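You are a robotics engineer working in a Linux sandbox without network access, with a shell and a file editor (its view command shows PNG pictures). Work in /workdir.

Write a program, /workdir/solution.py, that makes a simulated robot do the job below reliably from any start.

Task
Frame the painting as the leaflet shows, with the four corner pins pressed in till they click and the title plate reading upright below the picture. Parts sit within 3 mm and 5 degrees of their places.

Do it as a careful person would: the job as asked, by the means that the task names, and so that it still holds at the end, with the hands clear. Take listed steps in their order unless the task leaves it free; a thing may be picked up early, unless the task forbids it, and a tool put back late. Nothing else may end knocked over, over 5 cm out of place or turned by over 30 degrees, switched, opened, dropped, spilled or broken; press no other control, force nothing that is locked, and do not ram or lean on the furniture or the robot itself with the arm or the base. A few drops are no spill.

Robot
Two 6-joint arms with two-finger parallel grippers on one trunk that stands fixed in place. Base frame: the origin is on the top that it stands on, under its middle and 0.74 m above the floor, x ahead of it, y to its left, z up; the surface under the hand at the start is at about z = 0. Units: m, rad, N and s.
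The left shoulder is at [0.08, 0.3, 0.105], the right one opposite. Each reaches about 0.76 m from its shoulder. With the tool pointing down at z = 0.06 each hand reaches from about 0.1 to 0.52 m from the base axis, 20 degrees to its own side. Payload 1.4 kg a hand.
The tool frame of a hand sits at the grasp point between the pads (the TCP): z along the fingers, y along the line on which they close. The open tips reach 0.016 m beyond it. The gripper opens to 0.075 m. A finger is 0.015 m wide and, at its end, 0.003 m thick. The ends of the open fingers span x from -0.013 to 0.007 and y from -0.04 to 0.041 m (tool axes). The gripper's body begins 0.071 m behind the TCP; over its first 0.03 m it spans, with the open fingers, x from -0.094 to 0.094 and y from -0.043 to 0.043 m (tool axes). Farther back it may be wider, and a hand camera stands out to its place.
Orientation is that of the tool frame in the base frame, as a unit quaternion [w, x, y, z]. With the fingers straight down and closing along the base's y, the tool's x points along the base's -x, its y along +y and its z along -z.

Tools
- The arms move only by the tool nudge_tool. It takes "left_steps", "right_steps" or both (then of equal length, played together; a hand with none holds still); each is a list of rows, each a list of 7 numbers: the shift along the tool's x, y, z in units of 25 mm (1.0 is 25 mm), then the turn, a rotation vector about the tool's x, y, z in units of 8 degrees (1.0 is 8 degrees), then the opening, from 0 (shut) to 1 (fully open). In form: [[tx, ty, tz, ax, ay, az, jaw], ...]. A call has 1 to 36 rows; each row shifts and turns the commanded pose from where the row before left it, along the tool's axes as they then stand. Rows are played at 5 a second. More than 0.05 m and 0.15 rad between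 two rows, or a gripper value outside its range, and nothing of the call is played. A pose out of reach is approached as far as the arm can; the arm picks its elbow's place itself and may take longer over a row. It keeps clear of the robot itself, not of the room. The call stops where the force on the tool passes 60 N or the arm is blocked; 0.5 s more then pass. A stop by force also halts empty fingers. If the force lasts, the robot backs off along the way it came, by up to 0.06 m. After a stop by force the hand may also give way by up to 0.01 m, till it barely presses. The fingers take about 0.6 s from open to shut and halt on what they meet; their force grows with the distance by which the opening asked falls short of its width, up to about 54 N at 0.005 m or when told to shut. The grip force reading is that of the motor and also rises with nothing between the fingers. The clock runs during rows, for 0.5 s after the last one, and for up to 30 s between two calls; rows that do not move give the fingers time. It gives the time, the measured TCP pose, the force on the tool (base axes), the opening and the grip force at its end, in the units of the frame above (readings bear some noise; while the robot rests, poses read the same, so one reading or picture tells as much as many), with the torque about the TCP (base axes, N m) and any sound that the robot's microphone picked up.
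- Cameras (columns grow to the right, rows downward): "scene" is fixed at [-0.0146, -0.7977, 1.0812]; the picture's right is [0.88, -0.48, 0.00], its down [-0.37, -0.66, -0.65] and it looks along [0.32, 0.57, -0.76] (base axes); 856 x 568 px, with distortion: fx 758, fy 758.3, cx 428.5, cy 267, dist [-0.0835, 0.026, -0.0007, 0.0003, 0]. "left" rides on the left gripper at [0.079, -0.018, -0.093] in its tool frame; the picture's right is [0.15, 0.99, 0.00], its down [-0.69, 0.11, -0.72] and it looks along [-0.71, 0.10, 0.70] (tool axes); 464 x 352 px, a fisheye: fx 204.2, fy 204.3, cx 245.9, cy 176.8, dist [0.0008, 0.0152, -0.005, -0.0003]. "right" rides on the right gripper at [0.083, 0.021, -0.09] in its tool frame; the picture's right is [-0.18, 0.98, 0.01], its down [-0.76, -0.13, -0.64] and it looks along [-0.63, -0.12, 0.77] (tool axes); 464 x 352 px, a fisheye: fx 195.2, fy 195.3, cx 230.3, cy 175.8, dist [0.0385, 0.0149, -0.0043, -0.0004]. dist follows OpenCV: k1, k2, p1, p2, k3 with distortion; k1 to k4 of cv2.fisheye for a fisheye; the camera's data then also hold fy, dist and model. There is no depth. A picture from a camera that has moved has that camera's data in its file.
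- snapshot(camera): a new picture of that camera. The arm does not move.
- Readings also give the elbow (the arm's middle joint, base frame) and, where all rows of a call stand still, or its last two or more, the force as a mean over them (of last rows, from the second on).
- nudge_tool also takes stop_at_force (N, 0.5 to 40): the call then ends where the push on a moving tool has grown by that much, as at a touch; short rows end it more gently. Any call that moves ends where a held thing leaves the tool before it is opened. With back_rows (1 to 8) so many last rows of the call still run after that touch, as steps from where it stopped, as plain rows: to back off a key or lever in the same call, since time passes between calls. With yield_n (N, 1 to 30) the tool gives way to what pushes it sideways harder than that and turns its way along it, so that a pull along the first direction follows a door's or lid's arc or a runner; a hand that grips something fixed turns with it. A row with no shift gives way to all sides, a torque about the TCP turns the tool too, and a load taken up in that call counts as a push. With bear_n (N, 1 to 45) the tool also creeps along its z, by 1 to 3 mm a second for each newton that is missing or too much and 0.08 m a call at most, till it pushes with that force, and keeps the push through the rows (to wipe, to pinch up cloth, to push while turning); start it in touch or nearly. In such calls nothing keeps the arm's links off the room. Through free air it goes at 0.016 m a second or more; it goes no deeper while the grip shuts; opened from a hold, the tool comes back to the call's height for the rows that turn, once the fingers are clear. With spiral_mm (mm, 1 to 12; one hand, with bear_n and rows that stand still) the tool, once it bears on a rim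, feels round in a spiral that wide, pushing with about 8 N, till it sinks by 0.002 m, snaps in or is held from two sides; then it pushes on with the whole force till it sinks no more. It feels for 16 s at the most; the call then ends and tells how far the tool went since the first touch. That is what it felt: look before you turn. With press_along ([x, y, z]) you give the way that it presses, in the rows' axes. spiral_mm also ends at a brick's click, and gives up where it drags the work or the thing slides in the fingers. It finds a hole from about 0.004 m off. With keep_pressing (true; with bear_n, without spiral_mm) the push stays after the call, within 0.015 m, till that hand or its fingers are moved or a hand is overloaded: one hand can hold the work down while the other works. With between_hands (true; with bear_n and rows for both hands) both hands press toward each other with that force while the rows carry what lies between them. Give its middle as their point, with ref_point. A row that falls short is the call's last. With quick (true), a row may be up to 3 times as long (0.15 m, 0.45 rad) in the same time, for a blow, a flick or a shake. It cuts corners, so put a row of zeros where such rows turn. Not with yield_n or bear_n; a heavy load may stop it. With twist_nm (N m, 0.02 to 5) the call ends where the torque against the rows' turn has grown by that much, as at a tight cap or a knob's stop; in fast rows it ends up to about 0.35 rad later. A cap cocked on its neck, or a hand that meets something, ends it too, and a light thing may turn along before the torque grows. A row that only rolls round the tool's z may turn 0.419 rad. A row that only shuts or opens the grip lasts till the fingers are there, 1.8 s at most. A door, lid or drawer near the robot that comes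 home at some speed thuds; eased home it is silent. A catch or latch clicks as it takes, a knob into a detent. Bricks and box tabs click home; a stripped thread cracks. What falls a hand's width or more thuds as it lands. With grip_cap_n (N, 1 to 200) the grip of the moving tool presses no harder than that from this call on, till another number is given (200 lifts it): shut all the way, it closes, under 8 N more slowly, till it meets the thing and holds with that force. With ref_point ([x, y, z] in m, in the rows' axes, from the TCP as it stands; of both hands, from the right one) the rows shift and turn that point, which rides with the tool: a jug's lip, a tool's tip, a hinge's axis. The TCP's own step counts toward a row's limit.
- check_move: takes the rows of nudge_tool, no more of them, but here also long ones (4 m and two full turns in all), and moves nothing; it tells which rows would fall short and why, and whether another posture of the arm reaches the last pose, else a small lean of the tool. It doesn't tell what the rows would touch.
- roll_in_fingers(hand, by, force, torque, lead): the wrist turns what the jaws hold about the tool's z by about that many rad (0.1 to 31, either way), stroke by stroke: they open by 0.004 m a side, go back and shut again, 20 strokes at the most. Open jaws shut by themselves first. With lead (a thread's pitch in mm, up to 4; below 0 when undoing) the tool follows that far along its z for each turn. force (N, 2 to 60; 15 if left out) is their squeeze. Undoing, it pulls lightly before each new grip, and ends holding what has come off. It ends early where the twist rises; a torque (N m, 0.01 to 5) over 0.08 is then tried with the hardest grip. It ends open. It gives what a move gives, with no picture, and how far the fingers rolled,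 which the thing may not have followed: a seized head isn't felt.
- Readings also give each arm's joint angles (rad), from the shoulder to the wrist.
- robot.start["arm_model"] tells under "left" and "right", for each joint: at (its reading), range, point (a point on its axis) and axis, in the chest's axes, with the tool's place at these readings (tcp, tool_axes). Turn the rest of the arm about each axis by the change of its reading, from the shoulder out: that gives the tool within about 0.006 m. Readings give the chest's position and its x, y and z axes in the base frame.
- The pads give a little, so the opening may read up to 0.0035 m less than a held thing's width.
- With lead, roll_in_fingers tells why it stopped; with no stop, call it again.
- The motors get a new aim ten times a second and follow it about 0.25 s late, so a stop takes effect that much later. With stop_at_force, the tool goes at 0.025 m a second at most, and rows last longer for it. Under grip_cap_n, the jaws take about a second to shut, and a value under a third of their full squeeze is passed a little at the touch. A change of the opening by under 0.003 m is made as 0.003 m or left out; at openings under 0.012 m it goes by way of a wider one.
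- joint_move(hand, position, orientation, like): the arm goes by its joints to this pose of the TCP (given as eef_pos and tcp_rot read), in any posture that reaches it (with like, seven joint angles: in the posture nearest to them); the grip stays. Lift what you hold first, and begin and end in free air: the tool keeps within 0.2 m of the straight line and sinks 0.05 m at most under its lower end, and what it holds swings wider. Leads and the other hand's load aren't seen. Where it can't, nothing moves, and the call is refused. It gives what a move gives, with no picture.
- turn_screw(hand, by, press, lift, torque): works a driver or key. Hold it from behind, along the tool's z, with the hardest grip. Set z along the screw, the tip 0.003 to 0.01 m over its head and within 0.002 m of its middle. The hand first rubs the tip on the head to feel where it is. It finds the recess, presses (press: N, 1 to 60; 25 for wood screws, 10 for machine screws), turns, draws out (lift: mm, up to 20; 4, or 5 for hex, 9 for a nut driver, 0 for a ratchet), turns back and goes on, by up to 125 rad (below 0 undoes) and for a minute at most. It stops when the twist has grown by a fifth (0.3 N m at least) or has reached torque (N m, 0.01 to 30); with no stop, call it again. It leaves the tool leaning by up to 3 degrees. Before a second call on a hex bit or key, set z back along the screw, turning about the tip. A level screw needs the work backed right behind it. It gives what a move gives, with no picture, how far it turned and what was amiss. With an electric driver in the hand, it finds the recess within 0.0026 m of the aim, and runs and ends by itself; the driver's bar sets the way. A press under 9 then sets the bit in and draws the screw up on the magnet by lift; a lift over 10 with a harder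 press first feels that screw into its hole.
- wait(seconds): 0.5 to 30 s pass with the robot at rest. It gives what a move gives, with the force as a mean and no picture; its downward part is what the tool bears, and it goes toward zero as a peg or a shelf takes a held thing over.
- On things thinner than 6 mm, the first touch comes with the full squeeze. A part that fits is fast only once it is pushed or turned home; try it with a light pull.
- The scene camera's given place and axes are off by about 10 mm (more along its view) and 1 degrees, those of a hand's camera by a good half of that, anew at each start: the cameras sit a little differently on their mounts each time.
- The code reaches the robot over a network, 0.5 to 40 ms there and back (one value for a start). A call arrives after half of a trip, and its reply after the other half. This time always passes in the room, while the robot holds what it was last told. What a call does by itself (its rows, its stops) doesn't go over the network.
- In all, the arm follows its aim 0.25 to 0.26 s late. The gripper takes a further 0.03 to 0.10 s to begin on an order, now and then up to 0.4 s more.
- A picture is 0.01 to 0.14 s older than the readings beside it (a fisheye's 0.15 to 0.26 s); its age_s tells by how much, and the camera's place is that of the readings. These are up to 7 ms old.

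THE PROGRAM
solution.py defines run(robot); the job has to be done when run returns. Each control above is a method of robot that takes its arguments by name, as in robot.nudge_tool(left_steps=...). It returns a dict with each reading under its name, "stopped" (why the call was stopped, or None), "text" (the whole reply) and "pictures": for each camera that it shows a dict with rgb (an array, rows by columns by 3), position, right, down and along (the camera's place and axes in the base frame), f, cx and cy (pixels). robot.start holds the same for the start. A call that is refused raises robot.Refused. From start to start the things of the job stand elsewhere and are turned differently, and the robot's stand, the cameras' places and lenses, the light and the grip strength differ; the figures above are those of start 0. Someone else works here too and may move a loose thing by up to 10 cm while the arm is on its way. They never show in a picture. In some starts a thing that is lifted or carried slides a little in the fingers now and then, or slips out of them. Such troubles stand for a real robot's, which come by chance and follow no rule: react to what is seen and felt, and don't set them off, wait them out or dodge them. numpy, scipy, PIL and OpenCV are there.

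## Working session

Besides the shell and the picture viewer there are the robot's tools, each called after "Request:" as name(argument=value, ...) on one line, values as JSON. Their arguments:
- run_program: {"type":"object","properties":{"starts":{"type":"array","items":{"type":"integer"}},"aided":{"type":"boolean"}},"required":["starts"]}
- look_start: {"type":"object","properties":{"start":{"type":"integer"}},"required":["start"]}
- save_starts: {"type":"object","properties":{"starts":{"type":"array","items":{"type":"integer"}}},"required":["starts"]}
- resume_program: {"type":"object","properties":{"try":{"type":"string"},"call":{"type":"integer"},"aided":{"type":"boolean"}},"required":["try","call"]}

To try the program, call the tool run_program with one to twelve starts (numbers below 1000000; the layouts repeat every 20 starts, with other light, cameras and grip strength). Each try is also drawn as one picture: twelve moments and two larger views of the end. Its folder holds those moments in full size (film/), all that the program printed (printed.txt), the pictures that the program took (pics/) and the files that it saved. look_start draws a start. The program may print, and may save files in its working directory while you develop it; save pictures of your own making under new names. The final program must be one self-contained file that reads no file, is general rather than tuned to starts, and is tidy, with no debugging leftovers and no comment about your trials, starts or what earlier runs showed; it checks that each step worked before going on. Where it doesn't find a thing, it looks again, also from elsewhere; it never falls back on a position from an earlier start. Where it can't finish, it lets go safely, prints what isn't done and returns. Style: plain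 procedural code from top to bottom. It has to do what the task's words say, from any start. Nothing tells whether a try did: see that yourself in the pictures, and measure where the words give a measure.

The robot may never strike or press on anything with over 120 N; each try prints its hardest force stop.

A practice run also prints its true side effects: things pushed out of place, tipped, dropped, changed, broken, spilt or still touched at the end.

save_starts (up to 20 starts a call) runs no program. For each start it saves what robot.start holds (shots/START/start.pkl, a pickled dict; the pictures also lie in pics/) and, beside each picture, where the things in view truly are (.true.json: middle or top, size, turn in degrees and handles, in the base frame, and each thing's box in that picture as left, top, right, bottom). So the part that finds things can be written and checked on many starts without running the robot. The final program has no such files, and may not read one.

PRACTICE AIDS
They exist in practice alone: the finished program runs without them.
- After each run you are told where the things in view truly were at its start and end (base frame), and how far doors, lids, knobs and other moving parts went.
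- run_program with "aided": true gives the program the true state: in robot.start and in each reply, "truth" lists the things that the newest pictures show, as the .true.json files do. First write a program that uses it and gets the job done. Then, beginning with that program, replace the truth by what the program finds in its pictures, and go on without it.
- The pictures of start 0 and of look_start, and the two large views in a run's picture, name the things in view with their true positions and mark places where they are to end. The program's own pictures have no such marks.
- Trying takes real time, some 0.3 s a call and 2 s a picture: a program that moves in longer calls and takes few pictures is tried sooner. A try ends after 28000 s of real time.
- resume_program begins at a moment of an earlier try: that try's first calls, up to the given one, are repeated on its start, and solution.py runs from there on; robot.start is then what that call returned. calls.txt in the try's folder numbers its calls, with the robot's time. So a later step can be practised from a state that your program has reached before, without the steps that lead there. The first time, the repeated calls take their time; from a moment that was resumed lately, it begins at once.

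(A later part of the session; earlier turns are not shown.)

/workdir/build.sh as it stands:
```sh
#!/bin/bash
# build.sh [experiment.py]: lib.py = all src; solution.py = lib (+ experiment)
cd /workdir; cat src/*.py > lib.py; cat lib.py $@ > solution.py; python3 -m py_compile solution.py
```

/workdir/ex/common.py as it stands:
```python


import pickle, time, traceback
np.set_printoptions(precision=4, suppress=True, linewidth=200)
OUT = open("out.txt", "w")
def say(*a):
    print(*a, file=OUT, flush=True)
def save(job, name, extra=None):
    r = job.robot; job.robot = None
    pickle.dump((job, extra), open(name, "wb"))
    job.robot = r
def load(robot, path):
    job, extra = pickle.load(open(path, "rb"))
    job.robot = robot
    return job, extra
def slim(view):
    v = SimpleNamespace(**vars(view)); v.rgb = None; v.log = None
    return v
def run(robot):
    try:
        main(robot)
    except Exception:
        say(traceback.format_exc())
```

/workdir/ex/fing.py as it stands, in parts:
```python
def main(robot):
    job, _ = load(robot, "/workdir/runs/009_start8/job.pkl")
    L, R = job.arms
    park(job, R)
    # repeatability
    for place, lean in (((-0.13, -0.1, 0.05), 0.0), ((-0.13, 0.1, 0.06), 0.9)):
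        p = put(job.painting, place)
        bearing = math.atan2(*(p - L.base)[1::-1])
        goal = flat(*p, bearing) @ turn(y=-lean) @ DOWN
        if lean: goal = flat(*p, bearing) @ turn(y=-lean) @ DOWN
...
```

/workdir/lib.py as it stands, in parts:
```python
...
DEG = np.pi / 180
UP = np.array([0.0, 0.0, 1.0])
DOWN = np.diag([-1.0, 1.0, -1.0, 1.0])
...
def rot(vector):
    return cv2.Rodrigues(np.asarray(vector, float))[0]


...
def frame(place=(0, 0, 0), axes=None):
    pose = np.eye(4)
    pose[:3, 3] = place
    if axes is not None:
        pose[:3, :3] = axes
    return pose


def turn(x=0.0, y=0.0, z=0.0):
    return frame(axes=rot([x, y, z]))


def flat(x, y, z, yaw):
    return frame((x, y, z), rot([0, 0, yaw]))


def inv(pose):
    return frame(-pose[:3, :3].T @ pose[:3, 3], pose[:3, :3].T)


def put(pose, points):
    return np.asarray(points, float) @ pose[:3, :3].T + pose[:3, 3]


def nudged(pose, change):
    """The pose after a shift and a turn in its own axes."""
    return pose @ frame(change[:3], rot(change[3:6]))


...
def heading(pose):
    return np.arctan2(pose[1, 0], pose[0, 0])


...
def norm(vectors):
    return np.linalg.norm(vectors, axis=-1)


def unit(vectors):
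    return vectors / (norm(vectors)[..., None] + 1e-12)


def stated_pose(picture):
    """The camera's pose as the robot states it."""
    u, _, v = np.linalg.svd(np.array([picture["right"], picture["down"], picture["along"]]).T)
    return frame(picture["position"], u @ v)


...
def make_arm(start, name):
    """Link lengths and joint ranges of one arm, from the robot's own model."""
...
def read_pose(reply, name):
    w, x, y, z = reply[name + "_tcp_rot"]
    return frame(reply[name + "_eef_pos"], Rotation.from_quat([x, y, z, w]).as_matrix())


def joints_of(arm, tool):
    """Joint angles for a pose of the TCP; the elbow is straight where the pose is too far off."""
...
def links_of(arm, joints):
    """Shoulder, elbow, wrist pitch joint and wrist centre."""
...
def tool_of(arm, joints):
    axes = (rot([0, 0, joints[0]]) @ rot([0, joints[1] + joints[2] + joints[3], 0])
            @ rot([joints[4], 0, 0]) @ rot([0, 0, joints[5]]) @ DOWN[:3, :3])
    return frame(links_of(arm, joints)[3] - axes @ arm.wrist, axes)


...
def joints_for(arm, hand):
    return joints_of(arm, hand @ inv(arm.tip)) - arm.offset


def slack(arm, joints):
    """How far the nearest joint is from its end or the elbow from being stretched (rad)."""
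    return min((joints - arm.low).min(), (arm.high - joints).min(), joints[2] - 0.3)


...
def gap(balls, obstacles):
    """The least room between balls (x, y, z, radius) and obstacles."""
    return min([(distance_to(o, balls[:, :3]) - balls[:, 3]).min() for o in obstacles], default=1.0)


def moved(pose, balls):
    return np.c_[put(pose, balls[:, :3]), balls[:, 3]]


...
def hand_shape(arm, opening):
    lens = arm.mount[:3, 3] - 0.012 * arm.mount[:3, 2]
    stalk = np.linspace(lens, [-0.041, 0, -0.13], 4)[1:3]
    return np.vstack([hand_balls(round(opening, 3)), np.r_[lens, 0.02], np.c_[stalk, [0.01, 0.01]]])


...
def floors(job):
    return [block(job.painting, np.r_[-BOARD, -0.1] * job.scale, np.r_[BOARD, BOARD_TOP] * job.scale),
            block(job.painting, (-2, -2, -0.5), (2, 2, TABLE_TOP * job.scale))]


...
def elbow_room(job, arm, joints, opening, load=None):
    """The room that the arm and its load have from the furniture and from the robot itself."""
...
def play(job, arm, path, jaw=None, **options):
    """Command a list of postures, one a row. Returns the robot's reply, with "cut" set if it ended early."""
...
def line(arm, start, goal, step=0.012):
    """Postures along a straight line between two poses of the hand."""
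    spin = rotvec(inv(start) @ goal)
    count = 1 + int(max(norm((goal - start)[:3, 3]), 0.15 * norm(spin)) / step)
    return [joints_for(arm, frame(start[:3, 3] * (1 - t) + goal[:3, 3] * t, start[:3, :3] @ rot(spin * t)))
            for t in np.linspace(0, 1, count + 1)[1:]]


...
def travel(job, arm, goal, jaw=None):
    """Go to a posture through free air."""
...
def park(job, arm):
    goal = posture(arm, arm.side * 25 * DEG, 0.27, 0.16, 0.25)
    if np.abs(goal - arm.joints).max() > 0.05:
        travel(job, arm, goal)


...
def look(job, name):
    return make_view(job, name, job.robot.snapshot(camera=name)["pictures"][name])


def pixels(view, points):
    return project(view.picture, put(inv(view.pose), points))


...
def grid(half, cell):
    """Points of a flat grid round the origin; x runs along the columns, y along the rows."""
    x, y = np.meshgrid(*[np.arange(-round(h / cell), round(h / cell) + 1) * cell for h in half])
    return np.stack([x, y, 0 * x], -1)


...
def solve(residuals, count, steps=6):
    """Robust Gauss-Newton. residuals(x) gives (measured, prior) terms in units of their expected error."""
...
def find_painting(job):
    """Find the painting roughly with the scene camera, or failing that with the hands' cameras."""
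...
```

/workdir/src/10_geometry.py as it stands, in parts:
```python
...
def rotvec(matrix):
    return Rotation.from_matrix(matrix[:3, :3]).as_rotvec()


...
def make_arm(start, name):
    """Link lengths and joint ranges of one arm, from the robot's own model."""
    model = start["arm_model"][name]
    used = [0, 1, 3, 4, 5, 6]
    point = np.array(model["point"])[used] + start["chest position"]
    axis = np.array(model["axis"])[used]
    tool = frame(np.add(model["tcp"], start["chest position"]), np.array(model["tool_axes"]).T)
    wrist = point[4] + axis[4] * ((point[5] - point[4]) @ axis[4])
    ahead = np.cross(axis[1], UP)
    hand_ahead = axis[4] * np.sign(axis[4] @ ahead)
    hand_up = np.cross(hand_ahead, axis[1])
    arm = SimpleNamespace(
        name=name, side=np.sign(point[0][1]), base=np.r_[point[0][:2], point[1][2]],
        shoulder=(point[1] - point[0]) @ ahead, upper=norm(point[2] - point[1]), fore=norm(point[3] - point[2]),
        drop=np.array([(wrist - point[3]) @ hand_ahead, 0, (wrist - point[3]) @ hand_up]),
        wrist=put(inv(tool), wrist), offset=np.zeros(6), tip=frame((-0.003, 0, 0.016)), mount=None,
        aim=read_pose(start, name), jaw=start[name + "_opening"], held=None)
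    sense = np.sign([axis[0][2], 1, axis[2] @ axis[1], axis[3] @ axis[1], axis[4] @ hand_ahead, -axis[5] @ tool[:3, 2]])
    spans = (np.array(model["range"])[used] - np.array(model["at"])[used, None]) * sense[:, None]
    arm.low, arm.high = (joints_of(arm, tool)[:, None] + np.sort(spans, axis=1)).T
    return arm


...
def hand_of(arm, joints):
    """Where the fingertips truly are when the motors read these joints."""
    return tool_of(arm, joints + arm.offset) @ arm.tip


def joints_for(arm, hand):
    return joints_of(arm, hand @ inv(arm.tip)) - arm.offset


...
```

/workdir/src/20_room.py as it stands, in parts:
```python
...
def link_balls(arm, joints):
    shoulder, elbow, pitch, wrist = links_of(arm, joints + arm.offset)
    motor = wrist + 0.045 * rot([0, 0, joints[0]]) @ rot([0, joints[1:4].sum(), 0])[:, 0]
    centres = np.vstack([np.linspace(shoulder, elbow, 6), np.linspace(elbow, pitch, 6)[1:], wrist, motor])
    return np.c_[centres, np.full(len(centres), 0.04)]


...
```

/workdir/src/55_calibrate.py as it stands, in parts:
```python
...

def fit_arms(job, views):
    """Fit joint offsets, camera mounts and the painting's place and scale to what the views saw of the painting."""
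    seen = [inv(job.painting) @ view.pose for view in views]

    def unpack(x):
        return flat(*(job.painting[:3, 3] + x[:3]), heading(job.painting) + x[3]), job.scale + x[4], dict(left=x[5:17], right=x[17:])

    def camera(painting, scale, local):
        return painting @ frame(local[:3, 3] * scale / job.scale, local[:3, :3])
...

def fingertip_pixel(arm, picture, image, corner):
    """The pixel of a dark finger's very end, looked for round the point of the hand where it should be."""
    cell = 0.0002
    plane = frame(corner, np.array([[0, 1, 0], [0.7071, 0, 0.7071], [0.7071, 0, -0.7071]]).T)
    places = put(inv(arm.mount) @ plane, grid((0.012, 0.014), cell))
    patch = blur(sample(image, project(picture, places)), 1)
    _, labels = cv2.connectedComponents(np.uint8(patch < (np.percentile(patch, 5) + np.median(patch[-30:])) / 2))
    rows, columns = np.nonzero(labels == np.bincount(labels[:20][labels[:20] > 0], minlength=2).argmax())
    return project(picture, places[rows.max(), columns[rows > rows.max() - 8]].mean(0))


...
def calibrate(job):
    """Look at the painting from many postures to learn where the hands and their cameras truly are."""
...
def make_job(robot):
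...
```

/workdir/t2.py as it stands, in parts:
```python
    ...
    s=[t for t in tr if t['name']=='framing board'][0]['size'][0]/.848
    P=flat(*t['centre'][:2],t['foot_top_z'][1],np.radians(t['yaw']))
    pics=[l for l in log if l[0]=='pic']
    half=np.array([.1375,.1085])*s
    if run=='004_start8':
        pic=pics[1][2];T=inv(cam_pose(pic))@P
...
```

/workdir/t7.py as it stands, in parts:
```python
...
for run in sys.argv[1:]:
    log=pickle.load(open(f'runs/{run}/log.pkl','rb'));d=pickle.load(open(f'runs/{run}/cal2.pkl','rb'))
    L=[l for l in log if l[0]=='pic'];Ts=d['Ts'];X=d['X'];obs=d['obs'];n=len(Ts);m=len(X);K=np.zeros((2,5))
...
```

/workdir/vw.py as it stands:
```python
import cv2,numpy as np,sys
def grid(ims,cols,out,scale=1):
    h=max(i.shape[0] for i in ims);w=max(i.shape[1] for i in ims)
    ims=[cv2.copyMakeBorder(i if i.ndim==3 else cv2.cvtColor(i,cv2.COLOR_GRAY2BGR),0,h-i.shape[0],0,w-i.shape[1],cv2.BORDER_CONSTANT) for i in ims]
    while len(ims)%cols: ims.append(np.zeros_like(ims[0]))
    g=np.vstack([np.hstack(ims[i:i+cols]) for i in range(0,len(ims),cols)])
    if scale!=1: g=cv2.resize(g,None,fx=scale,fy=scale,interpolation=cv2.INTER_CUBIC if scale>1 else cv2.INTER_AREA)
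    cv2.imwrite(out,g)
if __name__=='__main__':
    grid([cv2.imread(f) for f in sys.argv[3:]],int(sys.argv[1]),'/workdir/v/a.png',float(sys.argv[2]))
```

```bash
cd /workdir && cat > t10.py <<'EOF'
import pickle,sys,os
from lib import *
from scipy.optimize import least_squares
np.set_printoptions(precision=2,suppress=True,linewidth=220)
if not os.path.exists('kin.pkl'):
  ALL=[]
  for run in ('004_start8','004_start2','004_start6'):
    log=pickle.load(open(f'runs/{run}/log.pkl','rb'));c=pickle.load(open(f'runs/{run}/cal2.pkl','rb'))
    start=log[0][1];arms={n:make_arm(start,n) for n in('left','right')}
    tr=[t for t in start['truth'] if 'paint' in t['name']][0]
    pics=[l for l in log if l[0]=='pic' and l[1]!='scene']
    Ts=c['Ts']; items=Ts.items() if isinstance(Ts,dict) else enumerate(Ts)
    D=[];last={}
    for i,T in items:
        l=pics[i];a=arms[l[1]];tool=read_pose(l[3],l[1]);q=joints_of(a,tool)
        if T is not None: D.append((a,q,inv(tool)@stated_pose(l[2]),T,np.tanh((q-last.get(l[1],q))/.01)))
        last[l[1]]=q
    P0=flat(*tr['centre'][:2],tr['foot_top_z'][1],tr['yaw']*DEG)
    a,q,M,T,_=D[0]; e1=norm((tool_of(a,q)@M-P0@T)[:3,3]); e2=norm((tool_of(a,q)@M-P0@inv(T))[:3,3])
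    if e2<e1: D=[(a,q,M,inv(T),d) for a,q,M,T,d in D]
    ALL.append((P0,D))
  pickle.dump(ALL,open('kin.pkl','wb'))
ALL=pickle.load(open('kin.pkl','rb'))
def feats(a,q):
    L=links_of(a,q);T=tool_of(a,q);com=put(T,[-.03,0,-.11]);R0=rot([0,0,q[0]])
    r=((np.vstack([L,com])-a.base)@R0)[:,0]
    side=R0@rot([0,q[1:4].sum(),0])[:,0];g=np.cross(com-L[3],-UP)
    return np.array([r[1],r[4],r[4]-r[1],r[4]-r[2],g@side,-g@T[:3,2]])
for P0,D in ALL:
    D=[(a,q,M,T,d,feats(a,q),joints_of(a,frame((.4,.297*a.side,.13))@DOWN)) for a,q,M,T,d in D]
    for mode in ('home','home free','home sag','home sag back','home sag back free'):
        def res(x):
            P=flat(*(P0[:3,3]+x[:3]/1e3),heading(P0)+x[3]*DEG);o=[];k=x[35:]
            for a,q,M,T,d,f,qh in D:
                y=x[5:20] if a.name=='left' else x[20:35];qq=q+y[:6]*DEG
                if 'sag' in mode: qq=qq+np.r_[0,k[0]*f[0]+k[1]*f[1],k[2:6]*f[2:]]*DEG
                if 'back' in mode: qq=qq+k[6:]*d*DEG
                C=nudged(tool_of(a,qq)@M,np.r_[y[6:9]/1e3,y[9:12]*DEG])
                C[:3,3]-=(tool_of(a,qh+y[:6]*DEG)-tool_of(a,qh))[:3,3]
                if 'free' in mode: C[:3,3]+=y[12:]/1e3
                off=inv(C)@P@frame(T[:3,3]*(1+x[4]/100),T[:3,:3])
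                o.append(np.r_[off[:3,3]*1e3,cv2.Rodrigues(off[:3,:3])[0].ravel()/DEG*4])
            return np.r_[np.concatenate(o),x[5:35]/np.tile([2,2,2,4,3,4,5,5,5,.7,.7,.7,3,3,3],2),k*.03]
        r=least_squares(res,np.zeros(47),max_nfev=6)
        print(mode,'rms',r.fun[:-42].reshape(-1,6).std(0),'P',r.x[:5],'k',r.x[35:])
        if mode=='home sag back free':print('      L',r.x[5:20],'\n      R',r.x[20:35])
EOF
time python3 t10.py 2>&1 | cut -c1-200
```

```text
home rms [0.97 1.2  1.14 0.9  1.13 0.93] P [-2.24  3.59  3.69  0.23 -2.87] k [0. 0. 0. 0. 0. 0. 0. 0. 0. 0. 0. 0.]
home free rms [0.96 1.2  1.14 0.9  1.13 0.93] P [-2.16  3.76  3.3   0.24 -2.76] k [0. 0. 0. 0. 0. 0. 0. 0. 0. 0. 0. 0.]
home sag rms [0.95 1.17 1.11 0.83 1.11 0.87] P [-1.58  3.52 -0.78  0.2  -3.08] k [-0.98  2.47 -0.66  5.97 -2.14  9.83  0.    0.    0.    0.    0.    0.  ]
home sag back rms [0.86 1.11 1.01 0.8  0.9  0.75] P [-0.64  3.45 -0.46  0.19 -3.18] k [-1.57  3.16 -1.42  5.26 -7.24 -3.08 -0.1  -0.03  0.   -0.06 -0.21 -0.21]
home sag back free rms [0.85 1.11 1.   0.8  0.89 0.75] P [-1.97  3.62 -1.47  0.21 -3.05] k [-1.35  2.69 -0.07  4.26 -6.96 -3.51 -0.1  -0.02  0.01 -0.06 -0.21 -0.21]
      L [ 0.52 -0.41 -0.62  1.61 -0.79  2.22  3.35 -4.28  5.23 -0.87  0.02 -0.17  0.05  1.18 -0.64] 
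      R [-0.29 -0.62  0.01 -3.37 -0.08  0.93  3.73 -4.77 -2.7  -0.53  0.84  0.32 -0.05 -1.18  0.64]
home rms [0.82 0.89 1.21 0.79 1.   0.86] P [-1.62  3.04  3.68 -0.01 -2.84] k [0. 0. 0. 0. 0. 0. 0. 0. 0. 0. 0. 0.]
home free rms [0.82 0.89 1.21 0.78 1.   0.86] P [-1.6   3.03  3.57 -0.02 -2.81] k [0. 0. 0. 0. 0. 0. 0. 0. 0. 0. 0. 0.]
home sag rms [0.83 0.89 1.18 0.72 0.92 0.84] P [-2.75  3.06 -0.4  -0.03 -2.85] k [ 0.21  0.87  1.03  3.09  5.74 12.12  0.    0.    0.    0.    0.    0.  ]
home sag back rms [0.7  0.84 1.03 0.69 0.67 0.69] P [-2.97  3.01  0.33 -0.02 -3.07] k [-0.05  1.08  1.02  2.64  2.29 -6.44 -0.14 -0.05 -0.03 -0.01 -0.16 -0.22]
home sag back free rms [0.7  0.83 1.03 0.69 0.67 0.69] P [-3.42  2.97  0.12 -0.04 -3.02] k [ 0.09  0.85  1.45  2.4   2.41 -7.11 -0.14 -0.05 -0.02 -0.   -0.16 -0.22]
      L [ 0.29 -0.01 -1.03 -1.32 -0.62 -2.52  0.4  -3.61 -7.41 -0.35 -0.26 -0.01  0.1   0.52  0.17] 
      R [ 0.18 -0.11 -0.12 -3.53 -1.58 -3.74  6.01  3.18 -4.01 -0.05  0.25 -0.01 -0.1  -0.52 -0.17]
home rms [0.8  0.78 0.79 0.83 0.95 0.85] P [-3.39  2.17  2.72  0.17 -2.72] k [0. 0. 0. 0. 0. 0. 0. 0. 0. 0. 0. 0.]
home free rms [0.8  0.78 0.78 0.83 0.95 0.85] P [-3.4   2.23  2.72  0.18 -2.72] k [0. 0. 0. 0. 0. 0. 0. 0. 0. 0. 0. 0.]
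home sag rms [0.76 0.76 0.76 0.74 0.88 0.75] P [-6.42  2.2  -0.68  0.17 -2.79] k [ 1.15 -0.52  2.51  4.68  7.29 14.61  0.    0.    0.    0.    0.    0.  ]
home sag back rms [0.64 0.69 0.66 0.68 0.64 0.59] P [-6.29  2.06 -0.23  0.18 -2.94] k [ 1.31 -0.54  2.51  3.29  3.06  3.73 -0.1  -0.05 -0.03 -0.08 -0.2  -0.19]
home sag back free rms [0.64 0.69 0.66 0.68 0.64 0.59] P [-6.33  2.1  -0.13  0.19 -2.93] k [ 1.33 -0.61  2.52  3.31  3.06  3.53 -0.1  -0.05 -0.03 -0.08 -0.2  -0.19]
      L [ 0.33  0.23 -0.69 -4.5   0.55  2.23  1.75 -2.56 -5.86 -0.49  0.36  0.1  -0.01  0.16 -0.18] 
      R [-0.45  0.32 -0.94  0.36  1.21 -0.99  4.9  -4.04  3.93 -0.08  0.37  0.05  0.01 -0.16  0.18]
real	1m35.452s
user	1m43.129s
sys	0m0.220s
```

```bash
cd /workdir && python3 - <<'EOF'
import re
def sub(f,a,b):
    s=open(f).read(); assert a in s,(f,a); open(f,'w').write(s.replace(a,b))
sub('src/10_geometry.py','offset=np.zeros(6), tip=frame((-0.003, 0, 0.016)), mount=None,','offset=np.zeros(6), stand=frame(), tip=frame((-0.003, 0, 0.016)), mount=None,')
sub('src/10_geometry.py','return tool_of(arm, joints + arm.offset) @ arm.tip','return arm.stand @ tool_of(arm, joints + arm.offset) @ arm.tip')
sub('src/10_geometry.py','return joints_of(arm, hand @ inv(arm.tip)) - arm.offset','return joints_of(arm, inv(arm.stand) @ hand @ inv(arm.tip)) - arm.offset')
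sub('src/20_room.py','shoulder, elbow, pitch, wrist = links_of(arm, joints + arm.offset)','shoulder, elbow, pitch, wrist = put(arm.stand, links_of(arm, joints + arm.offset))')
s=open('src/55_calibrate.py').read()
i=s.index('def fit_arms');j=s.index('def fingertip_pixel')
s=s[:i]+'''def stand_of(arm, errors):
    """How an arm stands, given its joint offsets and a small shift and tilt. It reads about true at its rest pose."""
    rest = joints_of(arm, frame((0.4, 0.3 * arm.side, 0.13)) @ DOWN)
    shift = (tool_of(arm, rest) - tool_of(arm, rest + errors[:6]))[:3, 3] + errors[6:9]
    return frame(arm.base + shift, rot([*errors[9:11], 0])) @ frame(-arm.base)


def fit_arms(job, views):
    """Fit the arms' errors, the camera mounts and the painting's place and scale to what the views saw of the painting."""
    seen = [inv(job.painting) @ view.pose for view in views]
    leeway = np.r_[np.array([0.5, 0.5, 0.7, 3, 2, 3]) * DEG, [0.002] * 3, [0.3 * DEG] * 2, [0.005] * 3, [0.6 * DEG] * 3]

    def unpack(x):
        return flat(*(job.painting[:3, 3] + x[:3]), heading(job.painting) + x[3]), job.scale + x[4], dict(left=x[5:22], right=x[22:])

    def camera(painting, scale, local):
        return painting @ frame(local[:3, 3] * scale / job.scale, local[:3, :3])

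    def residuals(x):
        painting, scale, own = unpack(x)
        stands = {arm.name: stand_of(arm, own[arm.name]) for arm in job.arms}
        misses = []
        for view, local in zip(views, seen):
            arm, errors = view.arm, own[view.arm.name]
            reckoned = nudged(stands[arm.name] @ tool_of(arm, view.joints + errors[:6]) @ arm.stated_mount, errors[11:])
            off = inv(reckoned) @ camera(painting, scale, local)
            misses.append(np.r_[off[:3, 3] / 0.001, rotvec(off) / (0.25 * DEG)])
        return np.concatenate(misses), np.r_[(painting[2, 3] - 0.012) / 0.01, (scale - 0.97) / 0.03, x[5:] / np.tile(leeway, 2)]

    x, _ = solve(residuals, 39, 6)
    job.misfit = residuals(x)[0].reshape(-1, 6)
    painting, scale, own = unpack(x)
    for view, local in zip(views, seen):
        view.pose = camera(painting, scale, local)
    job.painting, job.scale = painting, scale
    for arm in job.arms:
        arm.offset, arm.stand = own[arm.name][:6], stand_of(arm, own[arm.name])
        arm.mount = inv(arm.tip) @ nudged(arm.stated_mount, own[arm.name][11:])


'''+s[j:]
open('src/55_calibrate.py','w').write(s)
EOF
cat > ex/cal.py <<'EOF'

def main(robot):
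    t0 = time.time()
    job = make_job(robot)
    find_painting(job)
    views = calibrate(job)
    say("fine", job.painting[:3, 3], heading(job.painting) / DEG, job.scale, "n", len(views), time.time() - t0)
    say([(t["centre"][:2], t["foot_top_z"][1] - .0036, t["yaw"]) for t in robot.start["truth"] if "paint" in t["name"]], [t["size"][0] / .876 for t in robot.start["truth"] if "board" in t["name"]])
    say("misfit rms", np.sqrt((job.misfit ** 2).mean(0)), min(v.agree for v in views))
    for arm in job.arms:
        say(arm.name, "offset", arm.offset / DEG, "tip", arm.tip[:3, 3], rotvec(arm.tip)[2] / DEG, "mount vs stated", arm.mount[:3, 3] + [-.003, 0, .016] - arm.stated_mount[:3, 3])
    park(job, job.arms[1])
    save(job, "job.pkl", [slim(v) for v in views])
EOF
./build.sh ex/common.py ex/cal.py
```

```text
(no output)
```

Request:
run_program(starts=[8,2,6], aided=true)

```text
start 8: the program ran to its end; ended at 86 s after 44 calls; force stops 0; side effects: none; picture: runs/011_start8/film.png
truly, at the start (base frame, m): drilled frame rail middle [0.438, 0.261, 0.007], turned 166.0 degrees; long frame rail middle [0.42, 0.204, 0.007], turned 174.0 degrees; short frame rail middle [0.379, -0.212, 0.007], turned 174.0 degrees; short frame rail middle [0.404, -0.303, 0.007], turned -177.0 degrees; title plate middle [0.505, 0.346, 0.006], turned 128.0 degrees; corner pin middle [0.28, -0.405, 0.006], turned -50.0 degrees; corner pin middle [0.456, -0.178, 0.006], turned 10.0 degrees; corner pin middle [0.207, -0.231, 0.003], turned 48.0 degrees; corner pin middle [0.422, -0.474, 0.003], turned -77.0 degrees; framing board middle [0.399, -0.009, 0.011], turned -96.0 degrees; mounted painting middle [0.399, -0.009, 0.005], turned -96.0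 degrees; framing leaflet middle [0.661, -0.035, 0.119], turned -96.0 degrees
truly, at the end (base frame, m): drilled frame rail middle [0.438, 0.261, 0.007], turned 166.0 degrees; long frame rail middle [0.42, 0.204, 0.007], turned 174.0 degrees; short frame rail middle [0.379, -0.212, 0.007], turned 174.0 degrees; short frame rail middle [0.404, -0.303, 0.007], turned -177.0 degrees; title plate middle [0.505, 0.346, 0.006], turned 128.0 degrees; corner pin middle [0.28, -0.405, 0.006], turned -50.0 degrees; corner pin middle [0.456, -0.178, 0.006], turned 10.0 degrees; corner pin middle [0.207, -0.231, 0.003], turned 48.0 degrees; corner pin middle [0.42, -0.474, 0.003], turned -77.0 degrees; framing board middle [0.399, -0.009, 0.011], turned -96.0 degrees; mounted painting middle [0.399, -0.009, 0.005], turned -96.0 degrees

start 2: the program ran to its end; ended at 91 s after 44 calls; force stops 0; side effects: none; picture: runs/011_start2/film.png
truly, at the start (base frame, m): drilled frame rail middle [0.421, 0.276, 0.012], turned 174.0 degrees; long frame rail middle [0.412, 0.228, 0.012], turned 170.0 degrees; short frame rail middle [0.232, -0.174, 0.012], turned -9.0 degrees; short frame rail middle [0.365, -0.277, 0.012], turned 175.0 degrees; title plate middle [0.316, 0.34, 0.011], turned -10.0 degrees; corner pin middle [0.22, -0.387, 0.011], turned 140.0 degrees; corner pin middle [0.42, -0.403, 0.011], turned -23.0 degrees; corner pin middle [0.445, -0.323, 0.011], turned 137.0 degrees; corner pin middle [0.235, -0.348, 0.011], turned 42.0 degrees; framing board middle [0.392, -0.001, 0.015], turned -96.0 degrees; mounted painting middle [0.392, -0.001, 0.009], turned -96.0 degrees; framing leaflet middle [0.66, -0.031, 0.122], turned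 -96.0 degrees
truly, at the end (base frame, m): drilled frame rail middle [0.421, 0.276, 0.012], turned 174.0 degrees; long frame rail middle [0.412, 0.228, 0.012], turned 170.0 degrees; short frame rail middle [0.232, -0.174, 0.012], turned -9.0 degrees; short frame rail middle [0.365, -0.277, 0.012], turned 175.0 degrees; title plate middle [0.316, 0.34, 0.011], turned -10.0 degrees; corner pin middle [0.22, -0.387, 0.011], turned 140.0 degrees; corner pin middle [0.42, -0.403, 0.011], turned -23.0 degrees; corner pin middle [0.445, -0.323, 0.011], turned 137.0 degrees; corner pin middle [0.235, -0.348, 0.011], turned 42.0 degrees; framing board middle [0.392, -0.001, 0.015], turned -96.0 degrees

start 6: the program ran to its end; ended at 89 s after 44 calls; force stops 0; side effects: none; picture: runs/011_start6/film.png
truly, at the start (base frame, m): drilled frame rail middle [0.353, 0.298, 0.004], turned 5.0 degrees; long frame rail middle [0.376, 0.23, 0.004], turned -168.0 degrees; short frame rail middle [0.309, -0.257, 0.004], turned 1.0 degrees; short frame rail middle [0.276, -0.416, 0.004], turned -113.0 degrees; title plate middle [0.297, 0.347, 0.004], turned 167.0 degrees; corner pin middle [0.572, -0.485, 0.0], turned -83.0 degrees; corner pin middle [0.633, -0.388, 0.0], turned 170.0 degrees; corner pin middle [0.444, -0.306, 0.004], turned -18.0 degrees; corner pin middle [0.382, -0.318, 0.003], turned 18.0 degrees; mounted painting middle [0.394, -0.005, 0.002], turned -84.0 degrees; framing board middle [0.394, -0.005, 0.008], turned -84.0 degrees; framing leaflet middle [0.657, 0.023, 0.119], turned -84.0 degrees
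truly, at the end (base frame, m): drilled frame rail middle [0.353, 0.298, 0.004], turned 5.0 degrees; long frame rail middle [0.376, 0.23, 0.004], turned -168.0 degrees; short frame rail middle [0.309, -0.257, 0.004], turned 1.0 degrees; short frame rail middle [0.276, -0.416, 0.004], turned -113.0 degrees; title plate middle [0.297, 0.347, 0.004], turned 167.0 degrees; corner pin middle [0.572, -0.485, 0.0], turned -83.0 degrees; corner pin middle [0.633, -0.388, 0.0], turned 170.0 degrees; corner pin middle [0.444, -0.306, 0.004], turned -18.0 degrees; corner pin middle [0.382, -0.318, 0.003], turned 18.0 degrees; framing board middle [0.394, -0.005, 0.008], turned -84.0 degrees; mounted painting middle [0.394, -0.005, 0.002], turned -84.0 degrees
```

```bash
cd /workdir && for R in $(ls -d runs/* | tail -3); do echo $R; cat $R/out.txt; tail -1 $R/calls.txt; done
```

```text
runs/011_start2
fine [ 0.3949 -0.0009  0.0131] -96.27636650389084 0.9258180156444519 n 18 57.89136004447937
[([0.392, -0.001], 0.0114, -96.0)] [0.9303652968036529]
misfit rms [0.5854 0.7235 0.6469 0.574  0.6994 0.9447] 344
left offset [ 0.1643 -0.0512 -0.0579 -1.7072 -0.9178 -2.4675] tip [-0.002   0.0028  0.0194] 3.604811176940667 mount vs stated [ 0.0048 -0.0093 -0.0051]
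right offset [ 0.2126 -0.0347  0.1605 -3.018  -1.3308 -4.0722] tip [-0.0005 -0.0004  0.0159] -0.2764356687924867 mount vs stated [-0.004   0.0068 -0.0028]
44 90.5 s nudge_tool
runs/011_start6
fine [ 0.3968 -0.0053  0.0046] -83.90039435533005 0.9609304617114497 n 20 58.76555895805359
[([0.394, -0.005], 0.0044, -84.0)] [0.9668949771689498]
misfit rms [0.5243 0.9118 0.6636 0.9809 0.6752 1.2497] 307
left offset [ 0.373   0.0636  0.2633 -4.6946  0.3581  2.1593] tip [ 0.0005 -0.0004  0.0136] -0.0013178264979946683 mount vs stated [0.0026 0.0011 0.0004]
right offset [-0.3048 -0.3065  0.1407  0.3091  1.2315 -1.1581] tip [-0.0001 -0.0003  0.0147] -0.14353445608178017 mount vs stated [-0.0047  0.0044  0.0074]
44 88.7 s nudge_tool
runs/011_start8
fine [ 0.4014 -0.0083  0.0095] -95.94955331774428 0.928641849124654 n 19 56.77158784866333
[([0.399, -0.009], 0.0073999999999999995, -96.0)] [0.9337899543378995]
misfit rms [0.7124 0.6839 0.7982 1.0114 0.9166 0.935 ] 266
left offset [ 0.3839 -0.1473  0.257   1.1794 -1.4306  2.2727] tip [-0.0005  0.0001  0.0149] -0.00042809950504184844 mount vs stated [-0.0025  0.0033  0.0099]
right offset [-0.2412  0.2037  0.2691 -3.21    0.1202  0.5632] tip [0.0004 0.     0.0142] 0.002365780333814201 mount vs stated [0.0014 0.0043 0.0032]
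44 86.3 s nudge_tool
```

```bash
cd /workdir && cat >> ex/common.py <<'EOF'
def eye_posture(job, arm, eye, target, floor=0.04, room=0.01, tries=600, spread=0.5):
    rng = np.random.default_rng(0); best = None
    for _ in range(tries):
        z = unit(np.array(target, float) - eye); x = unit(np.cross(z, rng.normal(size=3)))
        off = rng.uniform([-spread, -spread], [0.1, spread])
        cam = frame(eye, np.c_[x, np.cross(z, x), z]) @ turn(*off)
        h = cam @ inv(arm.mount); j = joints_for(arm, h)
        if slack(arm, j) < 0.06: continue
        if gap(moved(h, hand_shape(arm, arm.jaw)), floors(job)) < floor or elbow_room(job, arm, j, arm.jaw) < room: continue
        c = norm(off + [0.2, 0]) + 0.1 * np.abs(j - arm.joints).max()
        if best is None or c < best[0]: best = c, j
    return None if best is None else best[1]
def peek(job, arm, eye, target, **k):
    j = eye_posture(job, arm, np.array(eye, float), target, **k)
    if j is None: say("no posture", eye); return None
    try: travel(job, arm, j)
    except Trouble as t: say(t); return None
    return look(job, arm.name)
EOF
cat > ex/close.py <<'EOF'

def main(robot):
    job, _ = load(robot, "/workdir/runs/011_start2/job.pkl")
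    L, R = job.arms
    job.parts = [SimpleNamespace(pose=job.painting, grip=None, boxes=[(np.array([-.6, -.3, -.02]), np.array([.6, .2, .022]))])]
    views = []
    for arm, t, eyes in ((R, (0.23, -0.365, 0.011), [(-.06, 0.0, .1), (0, .07, .09), (.07, 0, .09), (0, -.07, .09)]),
                         (R, (0.35, -0.345, 0.03), [(-.06, 0.0, .13), (0, .1, .1), (0, -.1, .1)]),
                         (R, (0.33, -0.19, 0.02), [(-.06, 0.0, .1), (0, .08, .07), (0.08, 0, .07)]),
                         (L, (0.316, 0.34, 0.011), [(-.06, 0.0, .1), (0, .08, .075), (0, -.07, .09)]),
                         (L, (0.43, 0.35, 0.02), [(-.06, 0.0, .1), (0, .08, .075), (0, -.07, .09)]),
                         (L, (0.295, 0.27, 0.02), [(-.05, 0.0, .1), (0, .07, .07), (0, -.07, .07)]),
                         (L, (0.42, 0.25, 0.02), [(0, .07, .16), (0, -.07, .16)])):
        if arm is L: park(job, R)
        for e in eyes:
            v = peek(job, arm, np.add(t, e), t)
            if v: views.append(slim(v)); views[-1].target = t
    save(job, "job.pkl", views)
EOF
./build.sh ex/common.py ex/close.py
cat > crop.py <<'EOF'
import pickle,sys
from lib import *
from vw import grid as G
def straight(v,t,half,n=300,gamma=.7):
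    e=v.pose[:3,3];z=unit(np.array(t)-e);x=unit(np.cross(z,UP));F=frame(t,np.c_[x,np.cross(z,x),z])
    at=np.float32(pixels(v,put(F,grid((half,half),2*half/n))))
    im=cv2.remap(v.picture['rgb'],at,None,cv2.INTER_CUBIC)
    return np.uint8(255*(im/255.)**gamma)[...,::-1].copy()
if __name__=='__main__':
    job,views=pickle.load(open(sys.argv[1]+'/job.pkl','rb'))
    idx=eval(sys.argv[2]);G([straight(views[i],views[i].target,float(sys.argv[3]),int(sys.argv[4])) for i in idx],int(sys.argv[5]),'v/a.png',1)
EOF
```

```text
(no output)
```

Request:
resume_program(try="011_start2", call=44)

```text
start 2: the program ran to its end; ended at 169 s after 29 calls; force stops 0; side effects: none; picture: runs/012_start2/film.png
truly, at the start (base frame, m): drilled frame rail middle [0.421, 0.276, 0.012], turned 174.0 degrees; long frame rail middle [0.412, 0.228, 0.012], turned 170.0 degrees; short frame rail middle [0.232, -0.174, 0.012], turned -9.0 degrees; short frame rail middle [0.365, -0.277, 0.012], turned 175.0 degrees; title plate middle [0.316, 0.34, 0.011], turned -10.0 degrees; corner pin middle [0.22, -0.387, 0.011], turned 140.0 degrees; corner pin middle [0.42, -0.403, 0.011], turned -23.0 degrees; corner pin middle [0.445, -0.323, 0.011], turned 137.0 degrees; corner pin middle [0.235, -0.348, 0.011], turned 42.0 degrees; framing board middle [0.392, -0.001, 0.015], turned -96.0 degrees; mounted painting middle [0.392, -0.001, 0.009], turned -96.0 degrees; framing leaflet middle [0.66, -0.031, 0.122], turned -96.0 degrees
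truly, at the end (base frame, m): drilled frame rail middle [0.421, 0.276, 0.012], turned 174.0 degrees; long frame rail middle [0.412, 0.228, 0.012], turned 170.0 degrees; short frame rail middle [0.232, -0.174, 0.012], turned -9.0 degrees; short frame rail middle [0.365, -0.277, 0.012], turned 175.0 degrees; title plate middle [0.316, 0.34, 0.011], turned -10.0 degrees; corner pin middle [0.22, -0.387, 0.011], turned 140.0 degrees; corner pin middle [0.42, -0.403, 0.011], turned -23.0 degrees; corner pin middle [0.445, -0.323, 0.011], turned 137.0 degrees; corner pin middle [0.235, -0.348, 0.011], turned 42.0 degrees; mounted painting middle [0.392, -0.001, 0.009], turned -96.0 degrees; framing board middle [0.392, -0.001, 0.015], turned -96.0 degrees; framing leaflet middle [0.66, -0.031, 0.122], turned -96.0 degrees
```

```bash
cd /workdir && for R in $(ls -d runs/* | tail -1); do echo $R; cat $R/out.txt; tail -1 $R/calls.txt; done; python3 crop.py $R 'range(len(views))' 0.05 280 5
```

```text
runs/012_start2
no posture [ 0.17  -0.365  0.111]
no posture [ 0.3   -0.365  0.101]
no posture [ 0.23  -0.435  0.101]
no posture [ 0.41 -0.19  0.09]
no posture [0.256 0.34  0.111]
no posture [0.316 0.27  0.101]
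no posture [0.37 0.35 0.12]
no posture [0.245 0.27  0.12 ]
no posture [0.295 0.2   0.09 ]
73 168.6 s snapshot
```

View /workdir/v/a.png

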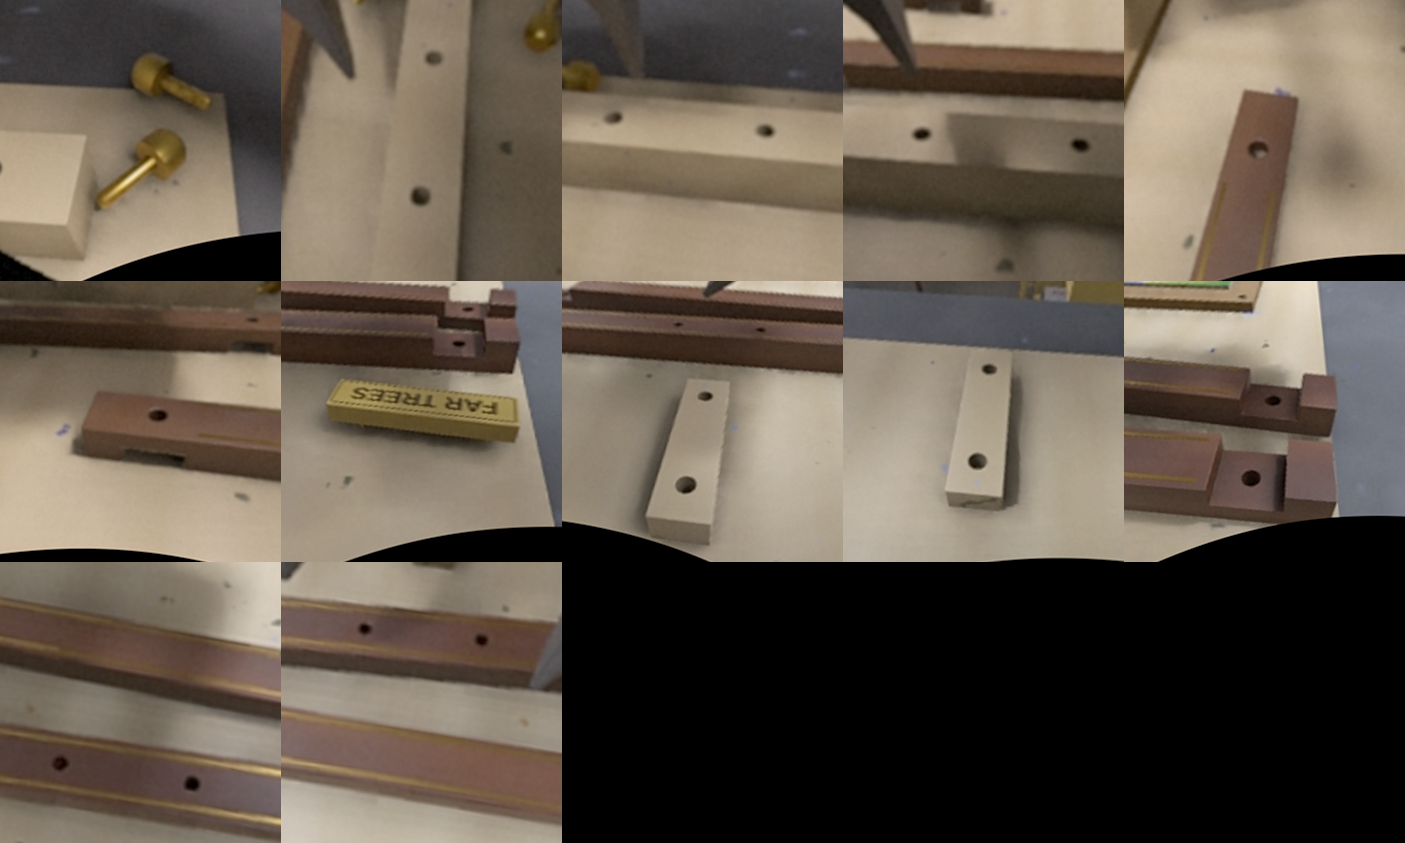

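```bash
cd /workdir && cat > t11.py <<'EOF'
from crop import *
job,views=pickle.load(open('runs/012_start2/job.pkl','rb'))
zb=job.painting[2,3]-.009*job.scale
def ortho(v,c,z,half,n=460,yaw=0):
    F=flat(*c,z,yaw)@turn(x=np.pi)
    at=np.float32(pixels(v,put(F,grid((half,half),2*half/n))))
    im=np.uint8(255*(cv2.remap(v.picture['rgb'],at,None,cv2.INTER_CUBIC)/255.)**.7)[...,::-1].copy()
    k=n/(2*half)*.005*.93
    for i in range(int(n/k)+1):
        cv2.line(im,(int(i*k),0),(int(i*k),8),(0,0,255));cv2.line(im,(0,int(i*k)),(8,int(i*k)),(0,0,255))
    return im
G([straight(views[0],(0.239,-0.352,0.011),.02,460),ortho(views[0],(0.239,-0.352),zb+.008,.02),ortho(views[9],(0.293,0.283),zb+.0167,.03),
   ortho(views[4],(0.345,-0.193),zb+.0167,.03),straight(views[6],(0.32,0.34,0.011),.04,460),ortho(views[10],(0.425,0.276),zb+.0167,.04)],3,'v/a.png',1)
EOF
python3 t11.py
```

```text
(no output)
```

View /workdir/v/a.png

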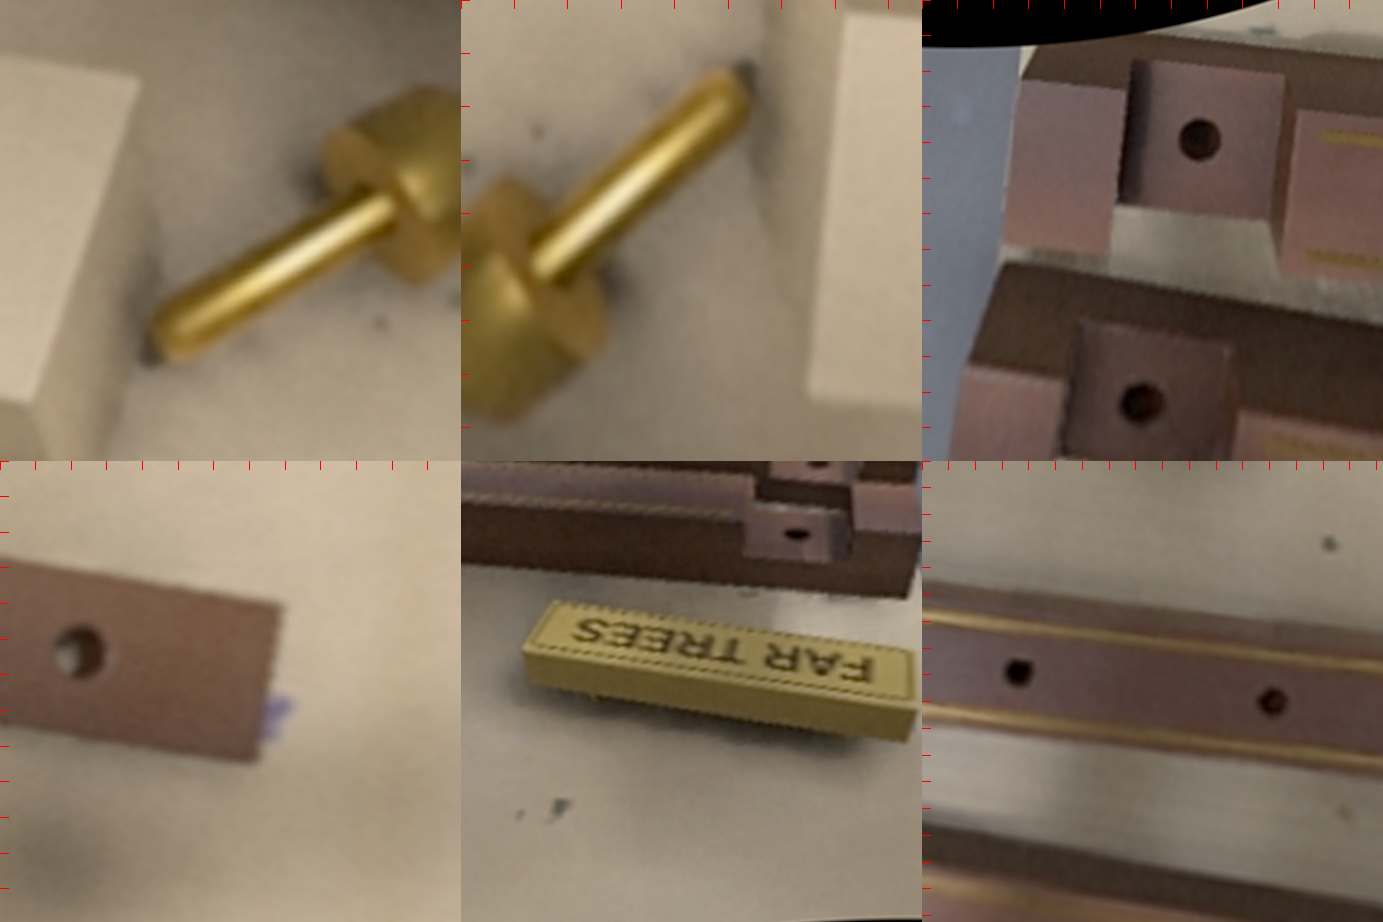

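```bash
cd /workdir && cat > ex/stair.py <<'EOF'

def main(robot):
    job, _ = load(robot, "/workdir/runs/011_start2/job.pkl")
    L, R = job.arms
    q = joints_for(R, flat(.38, -.12, .08, .5) @ DOWN)
    travel(job, R, q)
    log = []
    for a in np.r_[np.arange(0, 3, .06), np.arange(3, 0, -.06), np.arange(0, 3, .06)]:
        play(job, R, [q + a * DEG]); log.append(np.r_[a, (R.joints - q) / DEG])
    np.save("log.npy", log)
EOF
./build.sh ex/common.py ex/stair.py
cat > t12.py <<'EOF'
import numpy as np,cv2,sys
l=np.load(sys.argv[1]+'/log.npy');ims=[]
for j in range(6):
    im=np.full((420,420,3),255,np.uint8);f=lambda a,b:(int(50+a*100),int(350-b*100))
    cv2.line(im,f(0,0),f(3,3),(200,200,200))
    for i,r in enumerate(l): cv2.circle(im,f(r[0],r[j+1]),2,[(255,0,0),(0,0,255),(0,160,0)][min(2,i//50)],-1)
    ims.append(im)
cv2.imwrite('v/a.png',np.vstack([np.hstack(ims[:3]),np.hstack(ims[3:])]))
EOF
```

```text
(no output)
```

Request:
resume_program(try="011_start2", call=44)

```text
start 2: the program ran to its end; ended at 203 s after 151 calls; force stops 0; side effects: none; picture: runs/013_start2/film.png
truly, at the start (base frame, m): drilled frame rail middle [0.421, 0.276, 0.012], turned 174.0 degrees; long frame rail middle [0.412, 0.228, 0.012], turned 170.0 degrees; short frame rail middle [0.232, -0.174, 0.012], turned -9.0 degrees; short frame rail middle [0.365, -0.277, 0.012], turned 175.0 degrees; title plate middle [0.316, 0.34, 0.011], turned -10.0 degrees; corner pin middle [0.22, -0.387, 0.011], turned 140.0 degrees; corner pin middle [0.42, -0.403, 0.011], turned -23.0 degrees; corner pin middle [0.445, -0.323, 0.011], turned 137.0 degrees; corner pin middle [0.235, -0.348, 0.011], turned 42.0 degrees; framing board middle [0.392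, -0.001, 0.015], turned -96.0 degrees; mounted painting middle [0.392, -0.001, 0.009], turned -96.0 degrees; framing leaflet middle [0.66, -0.031, 0.122], turned -96.0 degrees
truly, at the end (base frame, m): drilled frame rail middle [0.421, 0.276, 0.012], turned 174.0 degrees; long frame rail middle [0.412, 0.228, 0.012], turned 170.0 degrees; short frame rail middle [0.232, -0.174, 0.012], turned -9.0 degrees; short frame rail middle [0.365, -0.277, 0.012], turned 175.0 degrees; title plate middle [0.316, 0.34, 0.011], turned -10.0 degrees; corner pin middle [0.42, -0.403, 0.011], turned -23.0 degrees; corner pin middle [0.445, -0.323, 0.011], turned 137.0 degrees; corner pin middle [0.235, -0.348, 0.011], turned 42.0 degrees; framing board middle [0.392, -0.001, 0.015], turned -96.0 degrees; mounted painting middle [0.392, -0.001, 0.009], turned -96.0 degrees; framing leaflet middle [0.66, -0.031, 0.122], turned -96.0 degrees
```

```bash
cd /workdir && R=$(ls -d runs/* | tail -1); cat $R/out.txt; python3 t12.py $R; python3 -c "
import json
for s in (2,3,4,5):
  print([(t['size'],t['tilt'],t['foot_top_z']) for t in json.load(open(f'shots/{s}/pics/000_scene.true.json')) if 'pin' in t['name']])" 2>&1 | cut -c1-300
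```

```text
Traceback (most recent call last):
  File "<string>", line 4, in <module>
    print([(t['size'],t['tilt'],t['foot_top_z']) for t in json.load(open(f'shots/{s}/pics/000_scene.true.json')) if 'pin' in t['name']])
                                                                                                                             ~^^^^^^^^
TypeError: string indices must be integers, not 'str'
```

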